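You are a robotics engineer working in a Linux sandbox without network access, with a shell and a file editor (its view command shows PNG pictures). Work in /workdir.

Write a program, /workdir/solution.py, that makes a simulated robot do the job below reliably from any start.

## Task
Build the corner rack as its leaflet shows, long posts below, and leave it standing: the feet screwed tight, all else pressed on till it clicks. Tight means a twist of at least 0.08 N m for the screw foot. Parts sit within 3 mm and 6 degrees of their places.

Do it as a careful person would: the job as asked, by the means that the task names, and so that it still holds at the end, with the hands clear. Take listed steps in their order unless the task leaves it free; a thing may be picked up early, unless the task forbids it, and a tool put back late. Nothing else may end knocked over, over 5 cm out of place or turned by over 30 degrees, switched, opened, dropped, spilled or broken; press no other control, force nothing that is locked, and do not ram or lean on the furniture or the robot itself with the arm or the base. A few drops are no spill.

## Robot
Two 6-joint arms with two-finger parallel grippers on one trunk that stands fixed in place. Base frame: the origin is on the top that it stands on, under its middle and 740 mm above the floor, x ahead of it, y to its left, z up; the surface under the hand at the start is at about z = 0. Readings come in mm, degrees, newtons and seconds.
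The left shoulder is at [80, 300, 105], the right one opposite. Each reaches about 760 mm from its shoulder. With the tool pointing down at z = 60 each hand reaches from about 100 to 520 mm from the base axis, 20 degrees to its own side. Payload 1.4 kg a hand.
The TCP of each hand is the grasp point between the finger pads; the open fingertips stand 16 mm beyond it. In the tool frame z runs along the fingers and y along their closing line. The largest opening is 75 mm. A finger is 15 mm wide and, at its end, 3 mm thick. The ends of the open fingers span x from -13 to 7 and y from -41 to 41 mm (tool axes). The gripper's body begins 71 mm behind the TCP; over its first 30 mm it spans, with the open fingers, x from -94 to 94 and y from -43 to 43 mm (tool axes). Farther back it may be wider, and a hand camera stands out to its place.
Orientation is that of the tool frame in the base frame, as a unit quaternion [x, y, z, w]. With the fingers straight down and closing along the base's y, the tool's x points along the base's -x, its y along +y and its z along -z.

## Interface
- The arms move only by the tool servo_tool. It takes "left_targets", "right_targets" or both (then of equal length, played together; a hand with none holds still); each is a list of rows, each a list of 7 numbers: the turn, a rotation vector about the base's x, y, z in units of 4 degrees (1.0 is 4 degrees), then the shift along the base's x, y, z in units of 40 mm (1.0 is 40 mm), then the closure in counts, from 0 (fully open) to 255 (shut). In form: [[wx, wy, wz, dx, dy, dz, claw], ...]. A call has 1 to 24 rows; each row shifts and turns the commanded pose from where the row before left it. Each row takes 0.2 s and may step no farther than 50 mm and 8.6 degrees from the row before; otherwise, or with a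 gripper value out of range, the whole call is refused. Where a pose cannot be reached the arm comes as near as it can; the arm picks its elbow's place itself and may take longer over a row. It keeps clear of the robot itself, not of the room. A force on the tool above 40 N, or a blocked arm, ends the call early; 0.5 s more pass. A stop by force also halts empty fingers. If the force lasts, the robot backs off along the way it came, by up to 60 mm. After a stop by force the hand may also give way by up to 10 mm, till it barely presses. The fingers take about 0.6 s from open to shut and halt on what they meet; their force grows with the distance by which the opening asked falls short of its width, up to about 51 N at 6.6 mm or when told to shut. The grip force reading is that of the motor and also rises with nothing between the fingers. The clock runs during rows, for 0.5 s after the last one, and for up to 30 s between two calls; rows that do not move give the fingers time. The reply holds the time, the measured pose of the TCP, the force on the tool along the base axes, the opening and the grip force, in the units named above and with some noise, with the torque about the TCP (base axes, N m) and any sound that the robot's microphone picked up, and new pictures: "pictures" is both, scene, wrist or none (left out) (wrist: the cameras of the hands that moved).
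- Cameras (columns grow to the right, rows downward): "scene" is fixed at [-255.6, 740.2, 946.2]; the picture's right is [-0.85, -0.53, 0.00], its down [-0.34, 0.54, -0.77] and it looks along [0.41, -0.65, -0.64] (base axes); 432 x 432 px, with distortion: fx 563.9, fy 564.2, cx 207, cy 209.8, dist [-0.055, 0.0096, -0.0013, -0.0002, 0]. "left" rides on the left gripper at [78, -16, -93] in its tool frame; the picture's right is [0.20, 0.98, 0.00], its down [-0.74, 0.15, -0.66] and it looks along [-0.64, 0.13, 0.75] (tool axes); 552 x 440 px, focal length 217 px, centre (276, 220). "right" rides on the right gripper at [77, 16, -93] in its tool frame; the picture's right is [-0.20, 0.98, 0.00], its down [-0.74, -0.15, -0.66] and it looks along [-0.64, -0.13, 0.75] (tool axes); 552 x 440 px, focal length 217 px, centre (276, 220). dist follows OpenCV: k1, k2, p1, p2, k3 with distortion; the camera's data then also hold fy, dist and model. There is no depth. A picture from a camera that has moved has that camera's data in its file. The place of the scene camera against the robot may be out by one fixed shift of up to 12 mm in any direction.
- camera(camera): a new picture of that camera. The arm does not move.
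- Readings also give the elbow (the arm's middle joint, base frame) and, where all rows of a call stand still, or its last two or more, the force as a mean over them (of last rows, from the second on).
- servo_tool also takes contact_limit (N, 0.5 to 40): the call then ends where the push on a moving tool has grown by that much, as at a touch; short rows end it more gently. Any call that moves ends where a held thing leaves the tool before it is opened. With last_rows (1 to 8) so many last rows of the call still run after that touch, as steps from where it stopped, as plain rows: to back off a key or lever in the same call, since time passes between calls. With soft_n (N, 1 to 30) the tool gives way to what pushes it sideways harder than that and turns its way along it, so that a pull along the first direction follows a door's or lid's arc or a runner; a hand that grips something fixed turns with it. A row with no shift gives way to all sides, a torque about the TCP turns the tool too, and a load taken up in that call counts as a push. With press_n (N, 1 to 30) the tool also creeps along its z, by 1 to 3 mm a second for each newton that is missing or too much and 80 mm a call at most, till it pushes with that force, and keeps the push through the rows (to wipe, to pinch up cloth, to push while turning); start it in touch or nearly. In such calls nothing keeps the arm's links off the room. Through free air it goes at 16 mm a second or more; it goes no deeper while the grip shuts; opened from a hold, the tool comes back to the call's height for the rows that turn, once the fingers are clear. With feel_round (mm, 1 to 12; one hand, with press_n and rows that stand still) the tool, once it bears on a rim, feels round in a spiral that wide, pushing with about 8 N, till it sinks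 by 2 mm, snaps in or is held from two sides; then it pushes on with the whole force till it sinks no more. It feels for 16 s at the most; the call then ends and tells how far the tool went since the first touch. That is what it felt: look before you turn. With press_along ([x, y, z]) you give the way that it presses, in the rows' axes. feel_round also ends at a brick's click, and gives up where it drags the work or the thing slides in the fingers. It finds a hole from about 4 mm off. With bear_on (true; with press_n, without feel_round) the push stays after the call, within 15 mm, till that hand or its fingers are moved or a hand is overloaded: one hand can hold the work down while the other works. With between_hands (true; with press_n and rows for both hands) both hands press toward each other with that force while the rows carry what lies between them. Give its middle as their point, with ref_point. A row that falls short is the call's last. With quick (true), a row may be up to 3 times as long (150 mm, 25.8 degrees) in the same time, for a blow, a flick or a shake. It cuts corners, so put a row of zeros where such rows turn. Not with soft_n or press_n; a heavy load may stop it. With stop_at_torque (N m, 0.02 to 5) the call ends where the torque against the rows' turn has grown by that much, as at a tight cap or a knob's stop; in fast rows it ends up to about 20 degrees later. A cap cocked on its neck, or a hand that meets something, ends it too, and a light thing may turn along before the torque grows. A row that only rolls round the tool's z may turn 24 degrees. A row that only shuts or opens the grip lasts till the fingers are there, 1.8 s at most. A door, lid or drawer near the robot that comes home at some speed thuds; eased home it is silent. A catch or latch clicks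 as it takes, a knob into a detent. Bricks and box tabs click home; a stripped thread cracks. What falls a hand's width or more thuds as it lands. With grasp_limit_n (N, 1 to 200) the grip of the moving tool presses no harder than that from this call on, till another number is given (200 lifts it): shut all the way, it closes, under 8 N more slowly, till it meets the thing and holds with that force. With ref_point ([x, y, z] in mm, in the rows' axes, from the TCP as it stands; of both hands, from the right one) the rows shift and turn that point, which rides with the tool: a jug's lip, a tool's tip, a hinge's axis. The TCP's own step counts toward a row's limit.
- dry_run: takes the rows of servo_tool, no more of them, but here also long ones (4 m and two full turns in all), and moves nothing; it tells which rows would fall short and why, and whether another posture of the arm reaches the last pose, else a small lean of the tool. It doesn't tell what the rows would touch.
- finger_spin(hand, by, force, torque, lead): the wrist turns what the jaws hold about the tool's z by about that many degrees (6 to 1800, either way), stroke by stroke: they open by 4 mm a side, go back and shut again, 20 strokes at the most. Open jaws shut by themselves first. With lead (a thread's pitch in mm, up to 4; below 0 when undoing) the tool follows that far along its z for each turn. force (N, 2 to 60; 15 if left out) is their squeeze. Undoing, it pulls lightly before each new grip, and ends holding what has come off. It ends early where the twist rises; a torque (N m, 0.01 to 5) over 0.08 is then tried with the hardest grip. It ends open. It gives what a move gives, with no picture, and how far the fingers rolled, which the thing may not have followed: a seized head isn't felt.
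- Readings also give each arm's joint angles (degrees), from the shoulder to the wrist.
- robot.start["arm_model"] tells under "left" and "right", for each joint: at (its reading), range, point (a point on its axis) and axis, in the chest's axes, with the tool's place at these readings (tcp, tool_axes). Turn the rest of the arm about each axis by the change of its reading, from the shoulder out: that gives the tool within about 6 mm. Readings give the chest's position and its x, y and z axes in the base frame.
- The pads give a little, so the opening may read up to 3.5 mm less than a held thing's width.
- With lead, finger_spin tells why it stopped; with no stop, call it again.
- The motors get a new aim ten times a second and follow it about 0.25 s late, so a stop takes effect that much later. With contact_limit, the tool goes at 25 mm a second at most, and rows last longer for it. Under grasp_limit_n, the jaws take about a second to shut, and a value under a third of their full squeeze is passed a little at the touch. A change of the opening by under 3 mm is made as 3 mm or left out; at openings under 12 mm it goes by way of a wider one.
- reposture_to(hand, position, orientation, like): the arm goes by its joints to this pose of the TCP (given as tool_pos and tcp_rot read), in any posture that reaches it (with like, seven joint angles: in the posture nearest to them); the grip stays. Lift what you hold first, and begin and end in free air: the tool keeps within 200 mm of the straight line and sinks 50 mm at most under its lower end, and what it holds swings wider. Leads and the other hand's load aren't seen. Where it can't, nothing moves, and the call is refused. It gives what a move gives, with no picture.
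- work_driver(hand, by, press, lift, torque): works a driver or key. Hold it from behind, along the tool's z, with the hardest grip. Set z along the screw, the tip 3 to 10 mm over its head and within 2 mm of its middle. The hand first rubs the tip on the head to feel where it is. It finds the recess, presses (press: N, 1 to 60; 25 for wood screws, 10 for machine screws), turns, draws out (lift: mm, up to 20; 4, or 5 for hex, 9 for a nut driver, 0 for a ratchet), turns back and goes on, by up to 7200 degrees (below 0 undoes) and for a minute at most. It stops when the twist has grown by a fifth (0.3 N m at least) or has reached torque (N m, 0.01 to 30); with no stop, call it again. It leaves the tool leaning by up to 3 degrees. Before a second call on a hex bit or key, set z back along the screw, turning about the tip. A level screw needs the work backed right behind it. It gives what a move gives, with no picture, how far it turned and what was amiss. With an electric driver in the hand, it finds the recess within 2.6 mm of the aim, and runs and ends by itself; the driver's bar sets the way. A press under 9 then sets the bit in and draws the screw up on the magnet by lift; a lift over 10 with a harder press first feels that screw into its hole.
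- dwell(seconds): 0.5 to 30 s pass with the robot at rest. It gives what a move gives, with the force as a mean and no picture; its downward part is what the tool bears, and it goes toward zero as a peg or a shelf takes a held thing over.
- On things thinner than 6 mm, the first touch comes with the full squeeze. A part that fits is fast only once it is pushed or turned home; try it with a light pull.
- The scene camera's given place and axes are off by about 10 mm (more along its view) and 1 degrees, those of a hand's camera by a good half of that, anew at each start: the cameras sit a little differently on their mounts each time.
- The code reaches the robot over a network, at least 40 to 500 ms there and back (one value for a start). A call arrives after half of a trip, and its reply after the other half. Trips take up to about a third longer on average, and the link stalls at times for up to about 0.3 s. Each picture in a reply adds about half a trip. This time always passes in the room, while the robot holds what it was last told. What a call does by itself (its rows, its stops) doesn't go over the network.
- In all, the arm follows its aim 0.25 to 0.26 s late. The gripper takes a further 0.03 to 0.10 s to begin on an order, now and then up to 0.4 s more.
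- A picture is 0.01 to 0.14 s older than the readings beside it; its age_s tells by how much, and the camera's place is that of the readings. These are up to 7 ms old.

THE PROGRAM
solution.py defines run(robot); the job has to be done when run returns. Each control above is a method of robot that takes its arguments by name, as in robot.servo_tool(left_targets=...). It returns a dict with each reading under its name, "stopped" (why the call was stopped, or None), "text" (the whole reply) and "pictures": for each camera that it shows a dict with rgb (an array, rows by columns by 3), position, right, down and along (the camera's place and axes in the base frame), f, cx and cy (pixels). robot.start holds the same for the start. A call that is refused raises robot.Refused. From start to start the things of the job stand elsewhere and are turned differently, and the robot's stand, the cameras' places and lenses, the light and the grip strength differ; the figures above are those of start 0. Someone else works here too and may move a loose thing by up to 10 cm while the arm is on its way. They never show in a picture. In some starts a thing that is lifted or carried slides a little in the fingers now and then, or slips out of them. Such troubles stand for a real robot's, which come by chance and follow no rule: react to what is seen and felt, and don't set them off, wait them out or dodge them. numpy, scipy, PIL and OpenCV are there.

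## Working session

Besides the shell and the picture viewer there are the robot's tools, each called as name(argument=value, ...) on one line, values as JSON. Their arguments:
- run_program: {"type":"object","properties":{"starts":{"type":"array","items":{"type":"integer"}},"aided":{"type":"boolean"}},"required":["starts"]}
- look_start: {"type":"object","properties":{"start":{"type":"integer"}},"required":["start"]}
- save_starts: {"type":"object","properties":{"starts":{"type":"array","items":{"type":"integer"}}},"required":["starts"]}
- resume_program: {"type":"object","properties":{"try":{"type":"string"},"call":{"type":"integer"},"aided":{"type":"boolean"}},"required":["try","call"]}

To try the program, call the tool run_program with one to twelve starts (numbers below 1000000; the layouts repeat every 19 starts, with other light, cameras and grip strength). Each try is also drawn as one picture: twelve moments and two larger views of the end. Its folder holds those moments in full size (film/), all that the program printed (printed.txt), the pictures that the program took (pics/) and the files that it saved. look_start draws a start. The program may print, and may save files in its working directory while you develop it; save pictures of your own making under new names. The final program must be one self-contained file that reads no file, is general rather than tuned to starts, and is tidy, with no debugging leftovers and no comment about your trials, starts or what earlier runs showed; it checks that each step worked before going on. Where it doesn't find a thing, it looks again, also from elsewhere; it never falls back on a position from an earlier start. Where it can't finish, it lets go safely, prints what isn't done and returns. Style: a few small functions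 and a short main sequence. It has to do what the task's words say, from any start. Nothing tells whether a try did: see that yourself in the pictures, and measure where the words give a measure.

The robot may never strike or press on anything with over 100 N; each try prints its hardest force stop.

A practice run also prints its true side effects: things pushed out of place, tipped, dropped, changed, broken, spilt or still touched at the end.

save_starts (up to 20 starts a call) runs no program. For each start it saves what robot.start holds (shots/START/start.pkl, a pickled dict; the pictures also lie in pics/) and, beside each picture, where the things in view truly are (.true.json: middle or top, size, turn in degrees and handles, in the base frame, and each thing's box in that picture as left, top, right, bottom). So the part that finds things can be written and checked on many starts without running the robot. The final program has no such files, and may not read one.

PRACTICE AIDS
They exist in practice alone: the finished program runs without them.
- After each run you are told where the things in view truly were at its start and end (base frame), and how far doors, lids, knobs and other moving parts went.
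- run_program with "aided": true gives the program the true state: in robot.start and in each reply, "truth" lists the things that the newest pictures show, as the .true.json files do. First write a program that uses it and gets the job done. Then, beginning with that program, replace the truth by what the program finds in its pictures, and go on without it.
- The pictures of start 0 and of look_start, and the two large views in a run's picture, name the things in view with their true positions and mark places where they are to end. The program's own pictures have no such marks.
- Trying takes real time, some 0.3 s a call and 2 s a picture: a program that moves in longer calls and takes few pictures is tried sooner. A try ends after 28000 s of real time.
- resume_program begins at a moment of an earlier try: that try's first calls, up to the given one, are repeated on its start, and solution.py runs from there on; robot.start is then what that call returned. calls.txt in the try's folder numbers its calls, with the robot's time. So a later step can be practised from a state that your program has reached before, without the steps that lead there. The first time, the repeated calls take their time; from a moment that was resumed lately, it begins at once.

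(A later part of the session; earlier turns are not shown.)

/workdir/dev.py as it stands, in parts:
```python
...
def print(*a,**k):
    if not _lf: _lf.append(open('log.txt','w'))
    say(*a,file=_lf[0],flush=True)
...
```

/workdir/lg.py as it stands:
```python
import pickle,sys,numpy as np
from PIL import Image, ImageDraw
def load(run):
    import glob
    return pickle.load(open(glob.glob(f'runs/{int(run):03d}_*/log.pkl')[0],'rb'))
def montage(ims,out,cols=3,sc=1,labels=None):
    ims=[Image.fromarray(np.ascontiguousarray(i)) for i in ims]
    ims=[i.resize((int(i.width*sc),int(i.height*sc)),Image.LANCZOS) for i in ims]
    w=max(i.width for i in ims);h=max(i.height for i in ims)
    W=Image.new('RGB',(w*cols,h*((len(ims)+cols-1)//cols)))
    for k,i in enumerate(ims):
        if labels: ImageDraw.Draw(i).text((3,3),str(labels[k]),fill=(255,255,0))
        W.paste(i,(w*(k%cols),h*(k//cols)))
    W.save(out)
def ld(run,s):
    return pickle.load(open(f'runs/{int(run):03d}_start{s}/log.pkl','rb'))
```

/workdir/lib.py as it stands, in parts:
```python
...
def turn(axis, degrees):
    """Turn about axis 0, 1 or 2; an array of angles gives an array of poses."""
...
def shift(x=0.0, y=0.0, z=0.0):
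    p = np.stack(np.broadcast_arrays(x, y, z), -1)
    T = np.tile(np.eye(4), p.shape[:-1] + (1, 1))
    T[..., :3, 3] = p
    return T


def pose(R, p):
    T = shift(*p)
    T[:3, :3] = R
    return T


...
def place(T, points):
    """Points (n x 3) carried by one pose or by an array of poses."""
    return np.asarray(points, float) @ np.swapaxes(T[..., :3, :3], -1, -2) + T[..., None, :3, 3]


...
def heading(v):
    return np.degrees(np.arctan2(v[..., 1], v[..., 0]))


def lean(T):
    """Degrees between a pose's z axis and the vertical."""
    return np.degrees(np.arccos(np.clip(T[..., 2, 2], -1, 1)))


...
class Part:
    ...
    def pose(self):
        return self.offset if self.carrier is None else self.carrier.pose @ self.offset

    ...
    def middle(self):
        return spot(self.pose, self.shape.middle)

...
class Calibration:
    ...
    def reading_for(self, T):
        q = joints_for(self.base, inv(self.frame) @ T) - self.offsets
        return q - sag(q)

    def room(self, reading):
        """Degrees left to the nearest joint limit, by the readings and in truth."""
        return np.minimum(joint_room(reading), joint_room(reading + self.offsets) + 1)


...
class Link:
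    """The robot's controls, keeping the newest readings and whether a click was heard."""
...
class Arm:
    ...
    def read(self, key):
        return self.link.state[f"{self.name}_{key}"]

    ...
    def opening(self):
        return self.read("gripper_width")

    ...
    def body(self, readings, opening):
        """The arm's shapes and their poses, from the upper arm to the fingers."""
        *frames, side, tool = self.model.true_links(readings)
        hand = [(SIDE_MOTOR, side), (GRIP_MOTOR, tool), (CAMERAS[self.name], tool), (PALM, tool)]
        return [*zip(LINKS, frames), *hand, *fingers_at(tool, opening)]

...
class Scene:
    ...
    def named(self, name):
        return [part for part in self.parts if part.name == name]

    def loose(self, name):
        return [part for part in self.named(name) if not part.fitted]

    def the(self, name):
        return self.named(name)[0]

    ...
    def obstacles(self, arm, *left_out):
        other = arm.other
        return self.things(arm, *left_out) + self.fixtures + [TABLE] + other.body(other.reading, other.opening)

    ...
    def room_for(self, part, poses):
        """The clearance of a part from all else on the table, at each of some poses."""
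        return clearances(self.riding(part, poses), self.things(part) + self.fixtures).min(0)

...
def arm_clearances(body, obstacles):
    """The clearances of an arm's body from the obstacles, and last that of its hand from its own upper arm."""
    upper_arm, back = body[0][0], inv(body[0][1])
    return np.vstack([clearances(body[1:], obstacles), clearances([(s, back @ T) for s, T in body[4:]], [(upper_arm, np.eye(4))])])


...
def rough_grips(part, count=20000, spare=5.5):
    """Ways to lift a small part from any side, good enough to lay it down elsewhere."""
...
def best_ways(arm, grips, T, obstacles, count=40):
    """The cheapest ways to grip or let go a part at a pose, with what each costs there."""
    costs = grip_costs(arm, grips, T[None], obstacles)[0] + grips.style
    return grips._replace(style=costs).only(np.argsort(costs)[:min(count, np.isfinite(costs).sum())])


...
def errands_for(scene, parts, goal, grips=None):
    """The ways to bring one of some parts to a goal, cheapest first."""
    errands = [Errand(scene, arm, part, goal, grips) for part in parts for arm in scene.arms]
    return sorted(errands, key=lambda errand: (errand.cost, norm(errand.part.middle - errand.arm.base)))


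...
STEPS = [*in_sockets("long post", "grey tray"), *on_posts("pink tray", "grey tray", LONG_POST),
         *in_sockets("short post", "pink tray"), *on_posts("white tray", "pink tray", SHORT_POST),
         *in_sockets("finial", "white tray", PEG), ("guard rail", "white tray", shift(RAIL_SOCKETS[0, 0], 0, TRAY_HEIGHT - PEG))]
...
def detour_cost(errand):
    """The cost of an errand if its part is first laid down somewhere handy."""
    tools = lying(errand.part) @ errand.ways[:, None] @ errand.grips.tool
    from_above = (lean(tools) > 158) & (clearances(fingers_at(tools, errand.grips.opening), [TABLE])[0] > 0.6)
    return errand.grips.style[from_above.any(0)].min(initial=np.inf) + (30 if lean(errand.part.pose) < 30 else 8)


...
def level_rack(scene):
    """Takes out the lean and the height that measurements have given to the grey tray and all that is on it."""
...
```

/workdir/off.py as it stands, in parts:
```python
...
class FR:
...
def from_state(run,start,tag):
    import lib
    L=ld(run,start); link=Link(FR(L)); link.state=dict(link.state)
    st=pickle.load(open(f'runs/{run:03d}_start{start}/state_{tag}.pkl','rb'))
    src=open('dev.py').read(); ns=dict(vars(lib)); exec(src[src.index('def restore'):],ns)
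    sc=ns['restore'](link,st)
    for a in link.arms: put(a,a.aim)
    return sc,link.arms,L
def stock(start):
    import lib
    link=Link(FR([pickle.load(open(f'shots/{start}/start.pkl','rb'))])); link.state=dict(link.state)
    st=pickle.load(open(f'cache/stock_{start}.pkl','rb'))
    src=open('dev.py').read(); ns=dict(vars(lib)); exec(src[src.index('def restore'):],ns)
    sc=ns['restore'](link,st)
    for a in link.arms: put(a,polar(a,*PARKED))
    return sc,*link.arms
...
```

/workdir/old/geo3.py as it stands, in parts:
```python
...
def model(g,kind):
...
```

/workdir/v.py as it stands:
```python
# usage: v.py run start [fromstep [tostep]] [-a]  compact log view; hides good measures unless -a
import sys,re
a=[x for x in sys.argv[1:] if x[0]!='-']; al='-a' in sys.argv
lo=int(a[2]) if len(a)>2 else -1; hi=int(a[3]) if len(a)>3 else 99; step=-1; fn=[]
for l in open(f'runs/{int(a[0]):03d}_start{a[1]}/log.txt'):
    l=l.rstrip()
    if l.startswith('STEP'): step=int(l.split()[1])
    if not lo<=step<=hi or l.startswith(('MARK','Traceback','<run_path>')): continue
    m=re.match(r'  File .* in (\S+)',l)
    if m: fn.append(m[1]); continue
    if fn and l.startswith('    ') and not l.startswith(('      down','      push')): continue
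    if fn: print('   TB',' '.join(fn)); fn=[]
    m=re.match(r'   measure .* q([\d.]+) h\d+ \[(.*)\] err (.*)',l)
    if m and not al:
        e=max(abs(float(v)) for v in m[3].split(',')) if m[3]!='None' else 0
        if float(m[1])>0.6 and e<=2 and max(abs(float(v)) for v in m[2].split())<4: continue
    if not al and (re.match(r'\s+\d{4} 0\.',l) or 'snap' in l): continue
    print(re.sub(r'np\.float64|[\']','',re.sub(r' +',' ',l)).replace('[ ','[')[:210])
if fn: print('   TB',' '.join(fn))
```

```bash
cd /workdir && python3 v.py 37 47 -a | tail -70; cat t_out1.txt
```

```text
STEP 14 finial call 0 t 1666.2
 push out finial [229.4 -432.7 10.4] 92 False [69.3 9.7 0. ] [-23.6 -4. -4. ] [0.3 -0.4 -0.9]
 measure finial q0.66 h23 [0.3 0.1 0.2 1.8 -1.8 0. ] err 1,-2,-1
 seek: lost [] 9
 push out finial [301. -431.9 10.4] 90 False [-68.5 14.6 0. ] [18.9 -6.4 -4.6] [-0.1 -0.5 -0.8]
 measure finial q0.71 h45 [0.9 0. 2.1 -0.1 -0.8 -0.1] err -0,-3,0
 seek: lost [] 6
 push out finial [229. -432. 10.4] -179 False [25. 0. 0.] [-27. 2.8 -3.8] [0.3 -0.3 -0.9]
 measure finial q0.81 h22 [-0. 0.1 -0.3 1.9 -0.9 0. ] err 3,-3,0
 seek: lost [] 9
 relocate finial right [255.2 -434.9 10.4] [256.2 87.1 10.4] [15.4 19.5 16.9 15.8 16.1]
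 measure finial q0.86 h50 [-0. 0.4 0.1 0.4 -0.7 -0. ] err 2,-3,0
 gripped finial at 19.4 of 21.1 [-0.2 0. 0.2 0.2 0.2 0.5]
 down -7.0 [0.7 -0.4 0.3 0.8 2. -1.1] [0.2, 0.4, 1.7]
 measure finial q0.64 h37 [-0.3 0.2 -0.3 4.5 0.1 -0. ] err 1,0,0
== finial left [260.7 87.3 10.4] 6.0 tilt 90
 measure finial q0.83 h55 [0.3 -0.1 -1. 0.4 -0.8 -0.1] err 1,-1,0
 gripped finial at 19.4 of 21.0 [0.3 0. -0.1 0.3 1. 0.6]
 together finial [(0, l, 0.86, 30, -1,-5,1), (0, r, 0.86, 24, -1,1,-0), (1, l, 0.75, 117, -4,8,-10), (1, r, 0.79, 718, -0,0,-0)]
 [0.1 5.7 0.2 1.6 -0.2 -2.8 5. 0.4 -1.3 -5.2 7. -8.9 -4.8 -0.2 1.8 0.6 -0.6 1.3] 31.7
 down 2.0 [0.1 -1.2 0.1 0.3 -0.1 8.8] [0.3, -1.0, 1.9]
 nudge [0.9 0.3 0.1 -0.5 0.7 -0.1] [1.7, -0.9, 6.6]
 # 181 {heard: snap}
 push 18 True [0.2 -0.7 0.1 0.3 -0.8 1.2] [0.6, 0.3, -1.8] 12.5
STEP 15 guard rail call 185 t 2011.1
there is no better place for the guard rail; trying again
 seek: lost [] 6
there is no better place for the guard rail; trying again
 seek: lost [] 6
there is no better place for the guard rail; trying again
 seek: lost [] 6
there is no better place for the guard rail; trying again
 seek: lost [] 6
there is no better place for the guard rail; trying again
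 seek: lost [] 6
there is no better place for the guard rail; trying again
 seek: lost [] 6
there is no better place for the guard rail; trying again
   TB run experiment persist persist press_on put_in take_for lay_ready

== START 2 rail [ 515.4 -361.7   14.3]
   site 420 -60 120 6.5 22.9 [(4.3, inf), (2.1, inf), (1.8, inf), (inf, 11.1), (inf, 11.1), (inf, 10.9)]
   relocate finial right [244.4 -46.5  10.5] [206.2 -41.6  10.5] [ 9.8  9.1 12.4 10.1 10.7  9.5  9.1  9.4 11.9  8.5]
   handover 1.3164250687574293 1.3164250687574293 [349.3  44.7 176. ] [0.  1.  0.1] 1.8882722184280913
== long post right [ 438.1 -254.5   58.9] 1.2 tilt 28
== long post right [ 438.  -310.5   58.8] 1.0 tilt 20
== long post right [ 438.  -366.5   58.7] 1.5 tilt 36
== pink tray right [208.7 154.   15. ] 1.8 tilt 34
== short post right [ 382.  -366.4   42.6] 1.6 tilt 28
== short post right [ 382.1 -310.4   42.7] 1.4 tilt 28
== short post right [ 382.1 -254.4   42.8] 1.9 tilt 44
== white tray right [445.9 185.8  15. ] 2.1 tilt 34
== finial left [206.2 -41.6  10.5] 5.5 tilt 80
   relocate finial right [ 215.3 -210.2   10.5] [243.1 -83.3  10.5] [15.6 13.5 12.9 12.8 13.5 11.4 10.8 17.7 15.3  9.1]
== finial right [243.1 -83.3  10.5] 5.7 tilt 52
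   push out finial [ 321.5 -438.5   10.5] 78 False [-18.   17.4   0. ] [21.6 -8.9 -4.5] [ 0.1 -0.5 -0.9]
   push out finial [ 303.5 -421.2   10.5] 78 False [-69.8   4.9   0. ] [20.8 -1.6 -4.8] [ 0.1 -0.4 -0.9]
   relocate finial right [ 233.6 -416.3   10.5] [209.8  46.6  10.5] [16.7 15.8 15.9 15.8 15.8]
== finial left [209.8  46.6  10.5] 4.5 tilt 80
== guard rail right [ 515.4 -361.7   14.3] 4.3 tilt 52
   OK 29 39 s
== START 4 rail [493.3 -99.7   4. ]
   site 280 -80 75 7.0 36.8 [(inf, 10.9), (2.2, inf), (2.9, 30.4), (inf, 11.0), (3.5, 33.1), (inf, 11.1)]
   relocate guard rail right [493.3 -99.7   4. ] [ 422.6 -147.2    3.8] [ 9.3  8.9 10.2  9.2  9.9]
   relocate finial right [ 207.8 -211.6   10.5] [ 189.7 -173.9   10.5] [17.1 13.6 13.5 15.7 13.4 18.  11.3 11.9 12.4 12.8]
   handover 1.178564403793191 1.2499622977572213 [349.  -60.7 156.7] [ 0.5  0.9 -0.1] 1.7273387954723134
== long post right [ 437.9 -254.5   58.9] 1.0 tilt 20
== long post right [ 437.8 -310.5   59. ] 1.0 tilt 20
== long post right [ 437.7 -366.5   59.1] 1.0 tilt 20
== pink tray left [208.6 147.1  15. ] 2.9 tilt 24
== short post right [ 381.8 -366.5   43.1] 1.3 tilt 20
== short post right [ 381.8 -310.5   43. ] 1.3 tilt 20
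== short post right [ 381.9 -254.5   42.9] 1.4 tilt 28
== white tray left [447.8 135.5  15. ] 2.2 tilt 34
== finial right [ 326.7 -366.7   24.2] 3.8 tilt 36
== finial right [ 189.7 -173.9   10.5] 6.1 tilt 72
   push out finial [ 276.  -421.5   10.5] -17 False [24.8  3.5  0. ] [-27.6  -2.9  -3.9] [ 0.3 -0.3 -0.9]
   push out finial [ 300.8 -418.    10.5] -17 False [-69.8   4.9   0. ] [26.6 -3.1 -5.5] [-0.  -0.4 -0.9]
   push out finial [ 230.9 -413.1   10.5] -17 False [-44.9   3.1   0. ] [27.  -5.9 -5.5] [-0.1 -0.2 -1. ]
   relocate finial right [ 186.  -410.    10.5] [166.6  63.4  10.5] [14.5 12.9 18.6 12.8 13.1]
== finial left [166.6  63.4  10.5] 4.4 tilt 72
== guard rail right [ 422.6 -147.2    3.8] 6.5 tilt 61
   OK 26 54 s
== START 6 rail [ 509.1 -376.3    3.8]
   site 260 -60 90 5.6 28.4 [(inf, 10.5), (2.0, inf), (2.1, 30.5), (inf, 10.9), (inf, 11.0), (inf, 11.1)]
   handover 1.0758397902167514 1.0758397902167514 [274.7 -64.6 237.6] [0.5 0.9 0.2] 3.240316365319501
== long post right [ 437.7 -254.1   59.3] 1.0 tilt 20
== long post right [ 437.6 -310.1   59.3] 1.0 tilt 20
== long post right [ 437.4 -366.1   59.4] 1.0 tilt 20
== pink tray left [240.5 169.8  15. ] 2.1 tilt 12
== short post right [ 381.8 -254.    43.1] 1.4 tilt 28
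== short post right [ 381.6 -310.    43.1] 1.4 tilt 28
== short post right [ 381.5 -366.    43.2] 1.4 tilt 28
== white tray left [469.1 160.8  15. ] 2.0 tilt 34
   relocate finial right [ 173.9 -231.6   10.5] [ 367.1 -188.    10.5] [10.2 11.8 12.4 11.6 11.8]
== finial right [ 367.1 -188.    10.5] 6.0 tilt 90
   push out finial [ 386.8 -420.4   10.5] -6 False [24.8  3.5  0. ] [-25.   -3.7  -3.2] [ 0.4 -0.4 -0.8]
   push out finial [ 411.5 -416.9   10.5] -6 False [-24.9  -1.7   0. ] [27.4 -0.5 -4.2] [ 0.3 -0.3 -0.9]
   push out finial [ 386.6 -418.6   10.5] -6 False [-24.9   1.7   0. ] [25.6 -1.8 -4.8] [ 0.2 -0.3 -0.9]
   push out finial [ 361.6 -416.9   10.5] -6 False [25.  0.  0.] [-27.5  -0.9  -2.5] [ 0.5 -0.3 -0.8]
   push out finial [ 386.6 -416.9   10.5] -6 False [-24.9   1.7   0. ] [27.6 -2.1 -3.7] [ 0.3 -0.4 -0.9]
   push out finial [ 361.7 -415.1   10.5] -6 False [24.8 -3.5  0. ] [-27.7   3.   -2.5] [ 0.5 -0.3 -0.8]
   push out finial [ 386.5 -418.6   10.5] -6 False [-24.9   1.7   0. ] [26.3 -3.1 -4.5] [ 0.1 -0.5 -0.9]
   push out finial [ 361.5 -416.9   10.5] -6 False [25.  0.  0.] [-28.1   0.   -4. ] [ 0.3 -0.2 -0.9]
   push out finial [ 386.5 -416.9   10.5] -6 False [25.  0.  0.] [-28.4  -0.2  -3.5] [ 0.4 -0.3 -0.9]
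   FAIL the fingers cannot get round the finial
== START 8 rail [ 459.3 -292.9   29.4]
   site 380 -20 210 7.5 22.3 [(1.9, inf), (3.2, inf), (1.4, 32.1), (inf, 11.1), (6.6, 10.9), (inf, 10.9)]
   handover 1.3091891238681623 1.3091891238681623 [310.2  32.3 199.2] [-0.   1.  -0.1] 0.716371724423911
== long post right [ 403.7 -241.1   58.9] 1.3 tilt 28
== long post right [ 408.2 -296.9   59. ] 1.1 tilt 20
== long post right [ 412.7 -352.7   59. ] 1.1 tilt 20
== pink tray right [260.7 175.6  15. ] 1.4 tilt 34
== short post right [ 347.8 -245.6   43. ] 1.7 tilt 36
== short post right [ 352.4 -301.4   43. ] 1.4 tilt 28
== short post right [ 356.9 -357.3   43. ] 1.5 tilt 28
== white tray left [469.  160.7  15. ] 3.2 tilt 34
   relocate finial right [233.3 -82.2  10.5] [158.2  22.6  10.5] [ 9.6 10.1  9.8  9.6  8.6  8.4 15.8  9.7 13.8  9.4]
== finial left [158.2  22.6  10.5] 4.6 tilt 80
   push out finial [ 400.7 -397.7   10.5] -144 False [ 43.3 -12.4   0. ] [-23.1  -2.3  -4.2] [ 0.4 -0.1 -0.9]
   relocate finial right [ 444.  -410.1   10.5] [ 277.8 -157.4   10.5] [18.7 22.5 14.3 14.6 13.6]
== finial right [ 277.8 -157.4   10.5] 5.4 tilt 80
   relocate finial right [ 555.3 -378.9   10.5] [246.1  76.9  10.5] [10.  10.2 14.9 10.4 16.7]
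== finial left [246.1  76.9  10.5] 4.5 tilt 72
== guard rail right [ 459.3 -292.9   29.4] 1.9 tilt 45
   OK 25 24 s
== START 9 rail [ 489.9 -311.    29.9]
   site 380 -80 150 7.3 23.9 [(3.4, inf), (3.6, inf), (1.3, 30.5), (6.3, 11.1), (inf, 11.2), (inf, 10.9)]
   relocate finial right [ 466.7 -207.    10.5] [217.6 -32.8  10.5] [13.3 15.6 15.5 13.6 18.3 11.5 16.1 14.3 16.6 10.7]
   handover 1.4622498469612608 1.4622498469612608 [321.3 -21.8 178.7] [-0.1  1.   0.1] 1.5340484861269186
== long post right [ 437.8 -255.1   58.8] 1.0 tilt 20
== long post right [ 437.8 -311.1   59. ] 1.0 tilt 20
== long post right [ 437.8 -367.1   59.2] 1.1 tilt 20
== pink tray right [232.4 147.2  15. ] 1.3 tilt 24
== short post right [ 381.9 -367.1   43.1] 1.4 tilt 28
== short post right [ 381.8 -311.1   42.9] 1.3 tilt 20
== short post right [ 381.8 -255.1   42.7] 1.7 tilt 36
== white tray right [460.5 164.6  15. ] 3.6 tilt 34
== finial right [217.6 -32.8  10.5] 4.8 tilt 72
== finial right [172.3 -95.8  10.5] 5.3 tilt 100
   push out finial [ 229.4 -432.3   10.5] 95 False [24.8  3.5  0. ] [-23.4  -3.   -4.2] [ 0.3 -0.4 -0.9]
   push out finial [ 254.1 -428.8   10.5] 95 False [-68.5  14.6   0. ] [23.3 -6.2 -5.4] [ 0.1 -0.4 -0.9]
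   relocate finial right [ 185.6 -414.2   10.5] [169.2 -32.6  10.5] [11.2 13.3 11.2 12.9 10.9]
== finial right [169.2 -32.6  10.5] 4.7 tilt 72
== guard rail right [ 489.9 -311.    29.9] 3.4 tilt 52
   OK 21 25 s
== START 15 rail [ 457.9 -420.5   28.7]
   site 380 -140 180 6.5 23.9 [(2.3, inf), (4.6, inf), (2.3, 30.5), (inf, 10.9), (8.1, 11.1), (inf, 11.1)]
   handover 1.5373606240608702 1.5373606240608702 [254.   47.4 182.8] [0.2 1.  0. ] 2.842489418484144
== long post right [ 404.4 -369.7   58.7] 1.1 tilt 20
== long post right [ 408.8 -425.5   58.8] 0.9 tilt 10
== long post right [ 413.2 -481.4   58.9] 1.4 tilt 36
== pink tray left [205.4  64.8  15. ] 2.3 tilt 34
== short post right [ 348.5 -374.2   42.8] 1.4 tilt 28
== short post right [ 353.  -430.    42.8] 1.3 tilt 20
== short post right [ 357.4 -485.8   42.9] 1.6 tilt 36
== white tray right [467.9  59.1  15. ] 4.6 tilt 34
== finial right [ 170.5 -356.2   10.5] 8.5 tilt 80
   relocate finial right [ 174.  -112.2   10.5] [215.3 -54.5  10.5] [7.6 9.6 8.8 8.5 9.4 7.5 8.8 8.3 8.1 7.9]
== finial right [215.3 -54.5  10.5] 4.8 tilt 80
   push out finial [ 191.2 -537.3   10.5] 52 False [-68.5  14.6   0. ] [ 21.7 -10.2  -3.4] [ 0.1 -0.6 -0.8]
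   relocate finial right [ 122.7 -522.7   10.5] [137.6  19.3  10.5] [10.6 10.7 12.1 10.9 10.9]
== finial right [137.6  19.3  10.5] 4.5 tilt 72
== guard rail right [ 457.9 -420.5   28.7] 2.3 tilt 45
   OK 18 21 s
```

```bash
cd /workdir && cat off.py && cat > m1.py <<'E'
from off import *
import sys
sc,L,R=stock(int(sys.argv[1]))
for f in sc.fixtures: 
    c=place(f[1],np.vstack(f[0].pieces)); print('fixture',c.min(0),c.max(0))
for p in sc.parts:
    if p.name not in('finial','guard rail'): p.lost=True
part=min(sc.named('finial'),key=lambda p:p.middle[1]); print(part.middle,heading(part.pose[:3,2]))
wall=sc.fixtures[0][0].pieces[0][:,1].max()
T0=shift(*-part.middle*[1,1,0])@part.pose; T0=turn(2,-heading(T0[:3,2]))@T0
xs=range(110,600,30)
print('    ',' '.join('%4d'%x for x in xs))
for dy in (62,50,40,30,21,13):
    row=[]
    for x in xs:
        s=''
        for h in (0,45,90,135):
            part.pose=shift(x,wall+dy)@turn(2,h)@T0
            if sc.room_for(part,part.pose[None])[0]<-1: s+='#'; continue
            g=rough_grips(part,8000); c=best_ways(R,g,part.pose,sc.obstacles(R,part),1).style.min(initial=np.inf)
            s+='.' if c>99 else str(min(9,int(c/2)))
        row.append(s)
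    print('%4d'%dy,' '.join(row),flush=True)
E
(time python3 m1.py 6) > m1_6.txt 2>&1 &
cd /workdir && cat > m2.py <<'E'
from off import *
sc,L,R=from_state(37,47,14)
level_rack(sc)
for p in sc.parts:
    if 'tray' in p.name or 'rail' in p.name: print(p.name,p.middle,heading(p.pose[:3,0]),lean(p.pose))
name,tn,seat=STEPS[-1]
es=errands_for(sc,sc.loose(name),sc.the(tn).pose@seat)
for e in es: print(e.arm.name,e.cost,len(e.grips.style),detour_cost(e))
E
python3 m2.py; sleep 100; cat m1_6.txt
```

```text
"""offline helpers: rebuild arms/shots from a logged run"""
import os,pickle,time,numpy as np,cv2
from lib import *
from lg import *
np.set_printoptions(precision=1,suppress=True,linewidth=200)
class FR:
    def __init__(s,L): s.start=L[0]
def shots_of(L,upto=None,link=None,arms=None):
    if link is None:
        link=Link(FR(L)); arms=link.arms
    out=[]
    for k,r in enumerate(L[:upto]):
        if 'left_tool_pos' in r: link.state=r
        if k:
            for a in arms:
                p=(r.get('pictures') or {}).get(a.name)
                if p is not None:
                    s=Shot(a,p['rgb']); s.k=k; s.truth=r.get('truth'); out.append(s)
    return link,arms,out
def truth_of(L,upto=None):
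    T={}
    for r in L[:upto]:
        for t in r.get('truth') or []:
            T.setdefault((t['name'],tuple(t['centre'])),t)
    return list(T.values())
def setup(run,start,n=29):
    L=ld(run,start); link,arms,shots=shots_of(L)
    S=[[s for s in shots if s.arm is a][:len(SURVEY[a.name])] if run>9 else [s for s in shots if s.arm is a] for a in arms]
    for a,ss in zip(arms,S): a.table_tone=table_tone(ss)
    f=f'cache/{run}_{start}.pkl'
    if not os.path.exists(f):
        sightings=[Sighting(n,s,f) for ss in S for s in ss for n,f in trays_in(s).items()]
        trays=calibrate(arms,sightings,[fingertip_pixels(ss) for ss in S])
        pickle.dump(([a.model.errors for a in arms],trays),open(f,'wb'))
    errs,trays=pickle.load(open(f,'rb'))
    for a,e in zip(arms,errs): a.model=a.model.with_errors(e)
    for s in shots: s.locate()
    return L,arms,S,shots,trays
def draw(shot,items,sc=2,crop=None,flip=True):
    im=cv2.resize(shot.rgb,None,fx=sc,fy=sc,interpolation=cv2.INTER_CUBIC)
    for pts,col in items:
        for p in (np.asarray(pts).reshape(-1,2)+.5)*sc-.5:
            if 0<=p[0]<im.shape[1]-1 and 0<=p[1]<im.shape[0]-1: im[int(round(p[1])),int(round(p[0]))]=col
    if crop is not None:
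        c,h=crop; im=np.pad(im,((h*sc,h*sc),(h*sc,h*sc),(0,0))); x,y=(np.clip(c,0,[551,439])*sc).astype(int); im=im[y:y+2*h*sc,x:x+2*h*sc]
    return im[::-1,::-1] if flip else im
SETS=(0,2,4,6,8,11,12,14,16,17)
def true_block(tr):
    f=np.array([t['centre'] for t in tr if 'foot' in t['name']]); yaw=[t['yaw'] for t in tr if 'foot' in t['name']][0]+90
    return shift(*f.mean(0)[:2])@turn(2,yaw)@shift(105)
def offline_scene(st,run=9):
    L,arms,S,shots,trays=setup(run,st); sc=Scene(arms); sc.fixtures=find_fixtures(S[0]+S[1],trays); link=arms[0].link
    link.state=dict(link.state)
    for a in arms: put(a,polar(a,*PARKED))
    return sc,arms,trays,S,L
def put(a,q):
    T=links(a.base,q)[-1]; a.link.state[a.name+'_tool_pos']=T[:3,3]; a.link.state[a.name+'_tcp_rot']=Rotation.from_matrix(T[:3,:3]).as_quat(); a.aim=q
def from_state(run,start,tag):
    import lib
    L=ld(run,start); link=Link(FR(L)); link.state=dict(link.state)
    st=pickle.load(open(f'runs/{run:03d}_start{start}/state_{tag}.pkl','rb'))
    src=open('dev.py').read(); ns=dict(vars(lib)); exec(src[src.index('def restore'):],ns)
    sc=ns['restore'](link,st)
    for a in link.arms: put(a,a.aim)
    return sc,link.arms,L
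def stock(start):
    import lib
    link=Link(FR([pickle.load(open(f'shots/{start}/start.pkl','rb'))])); link.state=dict(link.state)
    st=pickle.load(open(f'cache/stock_{start}.pkl','rb'))
    src=open('dev.py').read(); ns=dict(vars(lib)); exec(src[src.index('def restore'):],ns)
    sc=ns['restore'](link,st)
    for a in link.arms: put(a,polar(a,*PARKED))
    return sc,*link.arms
def stocked(): return sorted(int(f[6:-4]) for f in os.listdir('cache') if f.startswith('stock_'))
def replay(run,start,tag,ks):
    """scene as at a mark, and shots of given calls"""
    sc,arms,L=from_state(run,start,tag); link=arms[0].link; out=[]
    for k in ks:
        link.state=next(L[j] for j in range(k,0,-1) if 'left_tool_pos' in L[j]); n=L[k]['kw']['camera']
        s=Shot([a for a in arms if a.name==n][0],L[k]['pictures'][n]['rgb']); s.truth=L[k].get('truth'); s.k=k; s.state=link.state; out.append(s)
    return sc,out,L
def overlay(s,shape,T,col=(0,255,0)):
    p,n=(sharp_edges if shape.tint is None else outline)(s,shape,T,[]); return s.project(place(T,p)),col
fixture [-300. -898.    0.] [ 900. -452.  900.]
fixture [ 553. -314.    0.] [760. 700. 330.]
fixture [130. 287.   0.] [700. 700.  60.]
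fixture [-55.  -54.7   0. ] [ 55.   54.7 700. ]
fixture [ -40. -405.    0.] [ 100. -195.   20.]
fixture [-40. 195.   0.] [100. 405.  20.]
fixture [   5.  -354.7    0. ] [ 115.  -245.3  150. ]
fixture [  5.  245.3   0. ] [115.  354.7 150. ]
[ 386.8 -420.4   10.5] -6.456244390521645
      110  140  170  200  230  260  290  320  350  380  410  440  470  500  530  560  590
  62 ##3# 1111 1111 1100 0100 1100 1000 0100 0100 1100 1101 #11# 1111 1111 #### 2122 1211
  50 #.3# 1111 1111 1110 1111 0111 1111 0111 1111 1111 1111 ##11 1#2# #### #2## 2212 1212
  40 3.3# 2111 1111 1111 1111 1111 1111 1111 1111 1111 1111 2221 #### 2### 2332 2112 2212Traceback (most recent call last):
  File "/workdir/m2.py", line 2, in <module>
    sc,L,R=from_state(37,47,14)
           ~~~~~~~~~~^^^^^^^^^^
  File "/workdir/off.py", line 60, in from_state
    L=ld(run,start); link=Link(FR(L)); link.state=dict(link.state)
                          ~~~~^^^^^^^
  File "/workdir/lib.py", line 874, in __init__
    self.arms = [Arm(self, name) for name in BASES]
                 ~~~^^^^^^^^^^^^
  File "/workdir/lib.py", line 890, in __init__
    self.aim, picture = self.reading, link.state["pictures"][name]
                                      ~~~~~~~~~~~~~~~~~~~~~~^^^^^^
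KeyError: 'left'
```

```bash
cd /workdir && pkill -f m1.py; sed -i "s/if p.name not in('finial','guard rail')/if p.name not in('finial','guard rail','block')/" m1.py && python3 - <<'E'
s=open('off.py').read()
s=s.replace("""    L=ld(run,start); link=Link(FR(L)); link.state=dict(link.state)
    st=pickle.load(open(f'runs/{run:03d}_start{start}/state""","""    L=ld(run,start)
    if 'left' not in (L[0].get('pictures') or {}) or 'left_tool_pos' not in L[0]: L[0]=pickle.load(open('shots/0/start.pkl','rb'))
    link=Link(FR(L)); link.state=dict(link.state)
    st=pickle.load(open(f'runs/{run:03d}_start{start}/state""")
open('off.py','w').write(s)
E
(time python3 m1.py 6) > m1_6.txt 2>&1 &
cd /workdir; sleep 1; python3 m2.py; cat src/h_stock.py; grep -n "BLOCK" src/b_shapes.py src/d_find.py | head
```

```text
grey tray [370.8 -70.5  31. ] 148.6845704586149 0.0
pink tray [370.8 -70.5 141. ] 148.6845704586149 0.0
white tray [370.8 -70.5 219. ] 148.6845704586149 0.0
guard rail [ 489.7 -310.6   27.5] -178.9633673895691 3.018582516699019
right inf 29 inf
left inf 104 inf


# ---------------------------------------------------------------- keeping track of the parts

def look_over(scene, shots, near):
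    """New pictures of the spots of the table that too few pictures show, those near a given point first."""
    spots = np.stack(grid(np.arange(130, 600, 20), np.arange(-570, 250, 20), [10.0]), 1)
    spots[BLOCK.distance(place(inv(scene.the("block").pose), spots)) < 0, 2] += BLOCK_TOP
    spots = spots[np.min([shape.distance(place(inv(T), spots)) for shape, T in scene.things() + scene.fixtures], 0) > 6]
    counts = sum((s.sees(spots, scene.things()) & (norm(spots - s.camera[:3, 3]) < 380) for s in shots), np.zeros(len(spots)))
    poor, added = spots[counts < 4], []
    for _ in range(3):
        if len(poor) == 0:
            break
        patches = norm(poor[:, None] - poor) < 75
        patch = patches[np.argmax(patches.sum(1) / (100 + norm(poor - near)) ** 2)]
        arm = min(scene.arms, key=lambda a: norm(poor[patch].mean(0) - a.base))
        for reading in choose_views(scene, arm, poor[patch], 3):
            travel(scene, arm, reading)
            added.append(arm.look())
        park(scene, arm)
        poor = poor[~patch]
    return added


def find_small_parts(scene, shots):
    """Finds lost parts by their colour."""
    for tint in (BRASS, BLACK):
        lost = sorted((p for p in scene.parts if p.lost and p.shape.tint is tint), key=lambda p: p.shape is RAIL)
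        if lost:
            top = 120 if any("post" in p.name for p in lost) else 62
            cloud = Cloud(shots, tint, (110, -590, 1), (610, 260, top), scene.things() + scene.fixtures[:3])
        for part in lost * 2:
            fit = part.lost and find_loose(part.shape, cloud, scene.things())
            if fit:
                part.carrier, part.offset, part.lost = None, rested(part.shape, fit.pose), False
                cloud.remove(part.shape, part.pose)


def find_tray(tray, shots):
    """Finds a lost tray by its holes."""
    fits = [trays_in(shot, tray.middle[2] if tray.fitted else 15).get(tray.name.split()[0]) for shot in shots]
    if any(fits):
        tray.shift_to(max(filter(None, fits), key=lambda fit: fit.hits).pose)
        tray.lost = False


def seek(scene, shots):
    """Finds the lost parts, looking again from elsewhere as long as one is missing."""
    new = shots
    for _ in range(5):
        for part in scene.parts:
            if part.lost and "tray" in part.name:
                find_tray(part, new)
        find_small_parts(scene, shots)
        lost = [p for p in scene.parts if p.lost]
        print("   seek: lost", [p.name for p in lost], len(shots))  # DEV
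        if not lost:
            return
        new = look_over(scene, shots, lost[0].middle)
        shots = shots + new
    raise Trouble(f"the {lost[0].name} is nowhere to be seen")


def take_stock(scene, near):
    """Looks at the things around a point again, and seeks those that are not where they were."""
    shots, block = look_over(scene, [], near), scene.the("block")
    for part in sorted(scene.parts, key=lambda p: -p.shape.reach):
        covered = any(p.carrier is part and p.fitted and "tray" in p.name for p in scene.parts)
        if part.lost or covered or part.carrier in scene.arms or part.fast and "tray" not in part.name:
            continue
        views = best_views(shots, part.shape, part.pose, scene.besides(part), 3)
        if len(views) < 3 or views[-1].sees(place(part.pose, part.shape.skin[::5]), scene.besides(part)).mean() < 0.5:
            continue
        fit = refit(scene, part, views, FLAT if part is block else ANY_WAY if part.fitted and not part.fast else RESTING)
        print(f"   stock {part.name} q{fit.quality:.2f} h{fit.hits}", gap(fit.pose, part.pose, part.shape.middle)) if fit.quality < 0.55 else 0  # DEV
        if part is block:
            part.pose = max(fit, fit if fit.quality > 0.4 else find_block(shots), key=lambda f: f.hits).pose
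        elif fit.quality < 0.4:
            part.lost, part.seat = True, part.seat if part.fast else None
        else:
            part.shift_to(fit.pose if part.carrier else rested(part.shape, fit.pose))
            if part.fitted and part.shape is not FOOT and norm(gap(part.offset, part.seat, part.shape.middle)[3:]) > 9:
                part.seat = None
    seek(scene, shots)


def first_stock(link):
    """Surveys the table, calibrates the arms and finds all parts."""
    for arm in link.arms:
        arm.follow([polar(arm, *RAISED)])
    left, right = shots = [survey(arm) for arm in link.arms]
    sightings = [Sighting(name, shot, fit) for shot in left + right for name, fit in trays_in(shot).items()]
    trays = calibrate(link.arms, sightings, [fingertip_pixels(own) for own in shots])
    for shot in left + right:
        shot.locate()
    scene = Scene(link.arms)
    scene.fixtures = find_fixtures(left + right, trays)
    for name, shape in (("grey", TRAY), ("pink", TRAY), ("white", TOP_TRAY)):
        scene.add(f"{name} tray", shape, trays.get(name, shift(300))).lost = name not in trays
    block = scene.add("block", BLOCK, find_block(right).pose)
    for name, shape, z in (("foot", FOOT, 9), ("short post", SHORT_POST, 5), ("long post", LONG_POST, 5)):
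        for y in BLOCK_COLUMNS:
            scene.add(name, shape, block.pose @ shift(BLOCK_ROWS[name], y, z), block)
    for name, shape in [("guard rail", RAIL)] + [("finial", FINIAL)] * 3:
        scene.add(name, shape, block.pose).lost = True
    seek(scene, left + right)
    return scene
src/b_shapes.py:138:BLOCK_TOP, BLOCK_COLUMNS, BLOCK_ROWS = 21.0, (56, 0, -56), {"foot": -105, "finial": -49, "short post": 7, "long post": 63}
src/b_shapes.py:142:    edges = [edge(np.linspace([-135, y, z], [135, y, z], 50)) for y in (-84, 84) for z in (0.5, BLOCK_TOP)]
src/b_shapes.py:143:    edges += [edge(np.linspace([x, -76, z], [x, 76, z], 30)) for x in (-142, 142) for z in (0.5, BLOCK_TOP)]
src/b_shapes.py:144:    edges += [rim(7.7, BLOCK_TOP, (BLOCK_ROWS["finial"], y), 24) for y in BLOCK_COLUMNS]
src/b_shapes.py:145:    return Shape([box((-142, 142), (-84, 84), (0, BLOCK_TOP))], 50, np.vstack(edges))
src/b_shapes.py:148:BLOCK = block_shape()
src/d_find.py:45:    tones = top_view(shots, np.arange(low[0], 660, VOXEL), np.arange(low[1], 100, VOXEL), BLOCK_TOP)[:, :, None]
src/d_find.py:47:    inner, outer = [BLOCK.edges[:320:3, :3] * [1 + d / 142, 1 + d / 84, 0] for d in (-7, 9)]
src/d_find.py:48:    holes = np.stack(grid(list(BLOCK_ROWS.values()), BLOCK_COLUMNS, [0]), 1)
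src/d_find.py:56:    return Fit(BLOCK, best, best_views(shots, BLOCK, best, (), 6), FLAT, spans=(6, 5, 4, 3, 2, 1.5))
```

```bash
cd /workdir && cat > m2.py <<'E'
from off import *
sc,(L,R),_=from_state(37,47,14)
level_rack(sc)
name,tn,seat=STEPS[-1]
rail=sc.the('guard rail'); grey=sc.the('grey tray'); T0=grey.pose; R0=rail.pose
print(sc.the('block').middle)
for d in (0,0,0),(4,-5,0),(9,-10,0):
  for dz in (0,2.5):
    grey.pose=shift(*d)@T0; rail.pose=shift(z=dz)@R0
    es=errands_for(sc,sc.loose(name),sc.the(tn).pose@seat)
    print(d,dz,[(e.arm.name,round(e.cost,1),len(e.grips.style),round(detour_cost(e),1)) for e in es])
grey.pose=T0; rail.pose=R0
e=errands_for(sc,sc.loose(name),sc.the(tn).pose@seat)[0]
print(e.arm.name)
tools=rail.pose@e.grips.tool
q=R.model.reading_for(tools); print(R.model.room(q)); print(e.grips.style)
ok=R.model.room(q)>2.5
print(arm_clearances(R.body(q[ok],e.grips.opening[ok]),e.obstacles).min(0),arm_clearances(R.body(q[ok],e.grips.opening[ok]),e.obstacles).argmin(0))
print([p.name for p in sc.parts if p is not rail], len(sc.fixtures))
print(lean(tools))
E
python3 m2.py; cat m1_6.txt
```

```text
[ 375.7 -311.3   10.5]
(0, 0, 0) 0 [('right', inf, 29, np.float64(inf)), ('left', inf, 104, np.float64(inf))]
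(0, 0, 0) 2.5 [('right', inf, 29, np.float64(inf)), ('left', inf, 104, np.float64(inf))]
(4, -5, 0) 0 [('right', inf, 32, np.float64(inf)), ('left', inf, 107, np.float64(inf))]
(4, -5, 0) 2.5 [('right', inf, 32, np.float64(inf)), ('left', inf, 107, np.float64(inf))]
(9, -10, 0) 0 [('right', np.float64(4.7), 37, np.float64(inf)), ('left', inf, 111, np.float64(inf))]
(9, -10, 0) 2.5 [('right', np.float64(4.3), 37, np.float64(inf)), ('left', inf, 111, np.float64(inf))]
right
[-99.  -99.  -99.    4.   27.9  29.3  29.5  29.7  22.3   3.4 -32.  -99.  -99.  -15.7   8.4   5.8  15.    4.2  15.8   4.5  18.5   8.2 -10.  -15.7  -7.8  -9.1  10.1  -6.  -82.7]
[3.2 2.7 2.5 2.4 2.3 2.4 2.5 2.7 3.  3.4 3.7 2.7 2.1 1.8 1.8 2.  1.7 2.2 2.  2.2 2.4 2.4 2.2 2.5 2.3 2.4 2.9 2.7 5.6]
[  0.6   2.3   4.    5.6   7.   -0.3 -15.4 -27.9 -28.  -17.7 -28.  -17.7 -27.9 -17.6 -27.8 -40.9] [16 16 16 16 16  3  3 16 16 16 16 16 16 16 16 16]
['grey tray', 'pink tray', 'white tray', 'block', 'foot', 'foot', 'foot', 'short post', 'short post', 'short post', 'long post', 'long post', 'long post', 'finial', 'finial', 'finial'] 8
[113.  122.6 130.5 135.6 136.9 134.  127.8 119.1 109.1  98.3  87.2 123.2 131.1 136.2 137.5 134.6 136.3 128.2 125.2 119.5 112.9 109.4 138.1 135.2 136.7 125.5 116.1 113.3  76.9]
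fixture [-300. -898.    0.] [ 900. -452.  900.]
fixture [ 553. -314.    0.] [760. 700. 330.]
fixture [130. 287.   0.] [700. 700.  60.]
fixture [-55.  -54.7   0. ] [ 55.   54.7 700. ]
fixture [ -40. -405.    0.] [ 100. -195.   20.]
fixture [-40. 195.   0.] [100. 405.  20.]
fixture [   5.  -354.7    0. ] [ 115.  -245.3  150. ]
fixture [  5.  245.3   0. ] [115.  354.7 150. ]
[ 386.8 -420.4   10.5] -6.456244390521645
      110  140  170  200  230  260  290  320  350  380  410  440  470  500  530  560  590
  62 ##.# 1111 1111 1111 #### #### #### #### #### #### #### #### #### #### #### 1222 1112
  50 #.4# 2111 1111 1111 ###3 #### #### #### #### #### #### #### #### #### #.## 2212 1212
```

```bash
cd /workdir && cat src/j_flip.py; sed -n 100,214p src/b_shapes.py; cat m1_6.txt
```

```text
# ---------------------------------------------------------------- turning the grey tray over

FOOT_HEIGHT = 16.0


def plan_handover(scene, tray, site):
    """A pose in the air, on edge, at which the right hand can give the tray by a foot and the left take it by its wall."""
    (left, right), count = scene.arms, 150
    obstacles = scene.things(tray) + scene.fixtures + [TABLE]
    gives, takes = best_ways(right, foot_grips(scene), tray.pose, obstacles, 60), best_ways(left, grips_for(TRAY), site, obstacles)
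    x, y, z, toward, tilt, spin = RANDOM.uniform([230, -70, 150, 55, 60, 0], [380, 70, 240, 125, 110, 360], (count, 6)).T
    poses = shift(x, y, z) @ turn(2, toward) @ turn(1, tilt) @ turn(2, spin) @ shift(*-TRAY.middle)
    poses = poses[scene.room_for(tray, poses) > FAR - 1]
    levers = (spot(poses, TRAY.middle)[:, None] - (poses[:, None] @ gives.tool)[..., :3, 3])
    unscrewing = np.abs((np.cross(levers, UP) * poses[:, None, :3, 2]).sum(-1))
    giving = grip_costs(right, gives, poses, obstacles) + gives.style + unscrewing / 15 + (levers[..., 2] > 0) * 9
    taking = grip_costs(left, takes, poses, obstacles) + takes.style
    costs = giving[:, :, None] + taking[:, None, :]
    for index in np.argsort(costs, axis=None)[:min(400, np.isfinite(costs).sum())]:
        k, give, take = np.unravel_index(index, costs.shape)
        giver = right.body(right.model.reading_for(poses[k] @ gives.tool[give]), gives.opening[give])
        taker = left.body(left.model.reading_for(poses[k] @ takes.tool[take] @ shift(z=[0, -BACK])), takes.opening[take])
        if clearances(taker, giver).min() > FAR - 1:
            print("   handover", costs.min(), costs[k, give, take], spot(poses[k], TRAY.middle), poses[k][:3, 2], unscrewing[k, give])  # DEV
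            return poses[k], gives.only(give), takes.only(take)
    raise Trouble("the hands find no way to turn the grey tray over")


def turn_over(scene, tray, site):
    """Passes the grey tray from hand to hand and stands it on its feet."""
    left, right = scene.arms
    in_air, give, take = plan_handover(scene, tray, site)
    fetch(scene, right, tray, give)
    travel(scene, right, right.model.reading_for(in_air @ give.tool))
    check_hold(scene, right, tray)
    right.settle(in_air @ inv(tray.offset), 3)
    grasp(scene, left, tray, take)
    tray.origin, tray.carrier, tray.offset = site, left, inv(take.tool)
    release(right, give.opening)
    park(scene, right)
    set_down(scene, left, tray, site)
    edges += [rim(8.7, z, c, 32) for c in SOCKETS for z in (0, TRAY_HEIGHT)]
    for out, z in ((9.0, 0.3), (9.0, WALL_TOP), (6.4, WALL_TOP)):
        edges += [edge(side_wall(s, out, z, np.linspace(14, SIDE - 14, 20))) for s in (1, -1)]
        edges += [edge(arc(SIDE + out, z, np.linspace(-38, 38, 36)))]
    if rail_sockets:
        pieces += [barrel((6.0, 0), (6.0, TRAY_HEIGHT), centre=c) for c in RAIL_SOCKETS]
        edges += [rim(4.9, TRAY_HEIGHT, c, 16) for c in RAIL_SOCKETS]
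    return Shape(pieces, 7, np.vstack(edges))


TRAY, TOP_TRAY = tray_shape(), tray_shape(rail_sockets=True)

BRASS, BLACK = np.array([0.0, 1.0, -1.0]), np.full(3, -1 / 3)


def post_shape(length):
    return Shape([barrel((6.2, 0), (7, 1), (7, length - 1), (6.2, length))], tint=BRASS)


def rail_shape(radius=3.2, height=44.2, mitre=6.0):
    """The guard rail; its origin lies between the ends of its legs."""
    x, y = RAIL_SOCKETS[0]
    bend, spread = np.hypot(x, y), np.degrees(np.arctan2(y, x))
    bar = arc(bend, height, np.linspace(-1, 1, 7) * (spread - np.degrees(mitre / bend)), (-x, 0))
    line = np.vstack([[[0, -y, 0], [0, -y, height - mitre]], bar, [[0, y, height - mitre], [0, y, 0]]])
    pieces = []
    for a, b in zip(line, line[1:]):
        along = Rotation.align_vectors([b - a], [UP])[0].as_matrix()
        pieces.append(place(pose(along, a), barrel((radius, 0), (radius, norm(b - a)))[::2]))
    return Shape(pieces, tint=BRASS)


# Feet and finials have their origin at the peg's end and posts at one end, with z along the axis.
FOOT = Shape([barrel((7, 0), (7, 12)), barrel((13.6, 12), (13.6, 28))], tint=BLACK)
FINIAL = Shape([barrel((6.2, 0), (7, 1), (7, 12)), barrel((10.5, 12), (10.5, 21), (9.3, 25.5), (6, 28.8), (2, 30))], tint=BRASS)
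LONG_POST, SHORT_POST, RAIL = post_shape(108), post_shape(76), rail_shape()

# The wooden block holds the parts in rows of three holes.
BLOCK_TOP, BLOCK_COLUMNS, BLOCK_ROWS = 21.0, (56, 0, -56), {"foot": -105, "finial": -49, "short post": 7, "long post": 63}


def block_shape():
    edges = [edge(np.linspace([-135, y, z], [135, y, z], 50)) for y in (-84, 84) for z in (0.5, BLOCK_TOP)]
    edges += [edge(np.linspace([x, -76, z], [x, 76, z], 30)) for x in (-142, 142) for z in (0.5, BLOCK_TOP)]
    edges += [rim(7.7, BLOCK_TOP, (BLOCK_ROWS["finial"], y), 24) for y in BLOCK_COLUMNS]
    return Shape([box((-142, 142), (-84, 84), (0, BLOCK_TOP))], 50, np.vstack(edges))


BLOCK = block_shape()

# A finger's frame is the tool's, moved out to its pad; it is given for the finger on the +y side.
FINGER_LAYERS = [box((-8, 6), (0, 3), [17]), box((-26, 6), (0, 7), [0]), box((-46, 7), (0, 14), [-20]),
                 box((-68, 8), (0, 30), [-37]), box((-100, 10), (0, 30), [-50, -65])]
FINGERS = {sign: Shape([np.vstack(pair) * [1, sign, 1] for pair in zip(FINGER_LAYERS, FINGER_LAYERS[1:])], [4, 7, 10, 15])
           for sign in (1, -1)}


def fingers_at(tool, opening):
    return [(FINGERS[s], tool @ shift(y=s * opening / 2)) for s in (1, -1)]


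SHADE = Shape([box((-20, 14), (-16, 16), (-40, 6))], 16)  # between the fingers a part is too dark to show its outline
PALM = Shape([box((-95, 14), (-46, 46), (-85, -62))], 16)
FINGERTIP, OPEN = np.array([4.8, 39.7, 17.2]), 75.0
CAMERAS = {name: Shape([box((68, 102), (y - 16, y + 16), (-124, -90)), box((-16, 75), (y - 14, y + 14), (-130, -100))], 16)
           for name, y in (("left", -16), ("right", 16))}
GRIP_MOTOR = Shape([barrel((30, -180), (30, -85), centre=(-44, 0))[::2]], 20)
SIDE_MOTOR = Shape([box((-84, 32), (-32, 32), (-34, 32))], 24)
LINKS = [Shape([barrel((50, -25), (50, UPPER_ARM + 20))[::2]], 28),
         Shape([np.vstack([box((-90, 40), (-40, 40), (-48, 30)), barrel((36, FOREARM + 20))[::2]]), box((-12, 12), (-96, 96), (-12, 12))], 28),
         Shape([barrel((34, -25), (34, 50))[::2]], 28)]


class Part:
    """A thing on the table, in the rack or in a hand; its pose is kept relative to what carries it."""

    def __init__(self, name, shape, T):
        self.name, self.shape, self.carrier, self.offset = name, shape, None, T
        self.lost = self.fast = False
        self.origin, self.seat, self.grip, self.turned = T, None, None, 0

    @property
    def fitted(self):
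        return self.seat is not None

    @property
    def pose(self):
        return self.offset if self.carrier is None else self.carrier.pose @ self.offset

    @pose.setter
    def pose(self, T):
        self.offset = T if self.carrier is None else inv(self.carrier.pose) @ T

    @property
    def middle(self):
        return spot(self.pose, self.shape.middle)

    @property
    def root(self):
        """The part itself, or the lowest tray that it is fast with."""
        return self.carrier.root if self.fast else self

    def shift_to(self, T):
        """Puts the part at a pose, together with all that it is fast with."""
        self.root.pose = T @ inv(self.pose) @ self.root.pose

    def rides_on(self, carrier):
        return self is carrier or self.carrier is carrier or isinstance(self.carrier, Part) and self.carrier.rides_on(carrier)

    def fit(self, tray, seat, fast=False):
        self.carrier, self.offset, self.seat, self.fast = tray, seat, seat, fast

    def hand_to(self, carrier):
        T, self.carrier = self.pose, carrier
        self.pose = T
fixture [-300. -898.    0.] [ 900. -452.  900.]
fixture [ 553. -314.    0.] [760. 700. 330.]
fixture [130. 287.   0.] [700. 700.  60.]
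fixture [-55.  -54.7   0. ] [ 55.   54.7 700. ]
fixture [ -40. -405.    0.] [ 100. -195.   20.]
fixture [-40. 195.   0.] [100. 405.  20.]
fixture [   5.  -354.7    0. ] [ 115.  -245.3  150. ]
fixture [  5.  245.3   0. ] [115.  354.7 150. ]
[ 386.8 -420.4   10.5] -6.456244390521645
      110  140  170  200  230  260  290  320  350  380  410  440  470  500  530  560  590
  62 ##.# 1111 1111 1111 #### #### #### #### #### #### #### #### #### #### #### 1222 1112
  50 #.4# 2111 1111 1111 ###3 #### #### #### #### #### #### #### #### #### #.## 2212 1212
```

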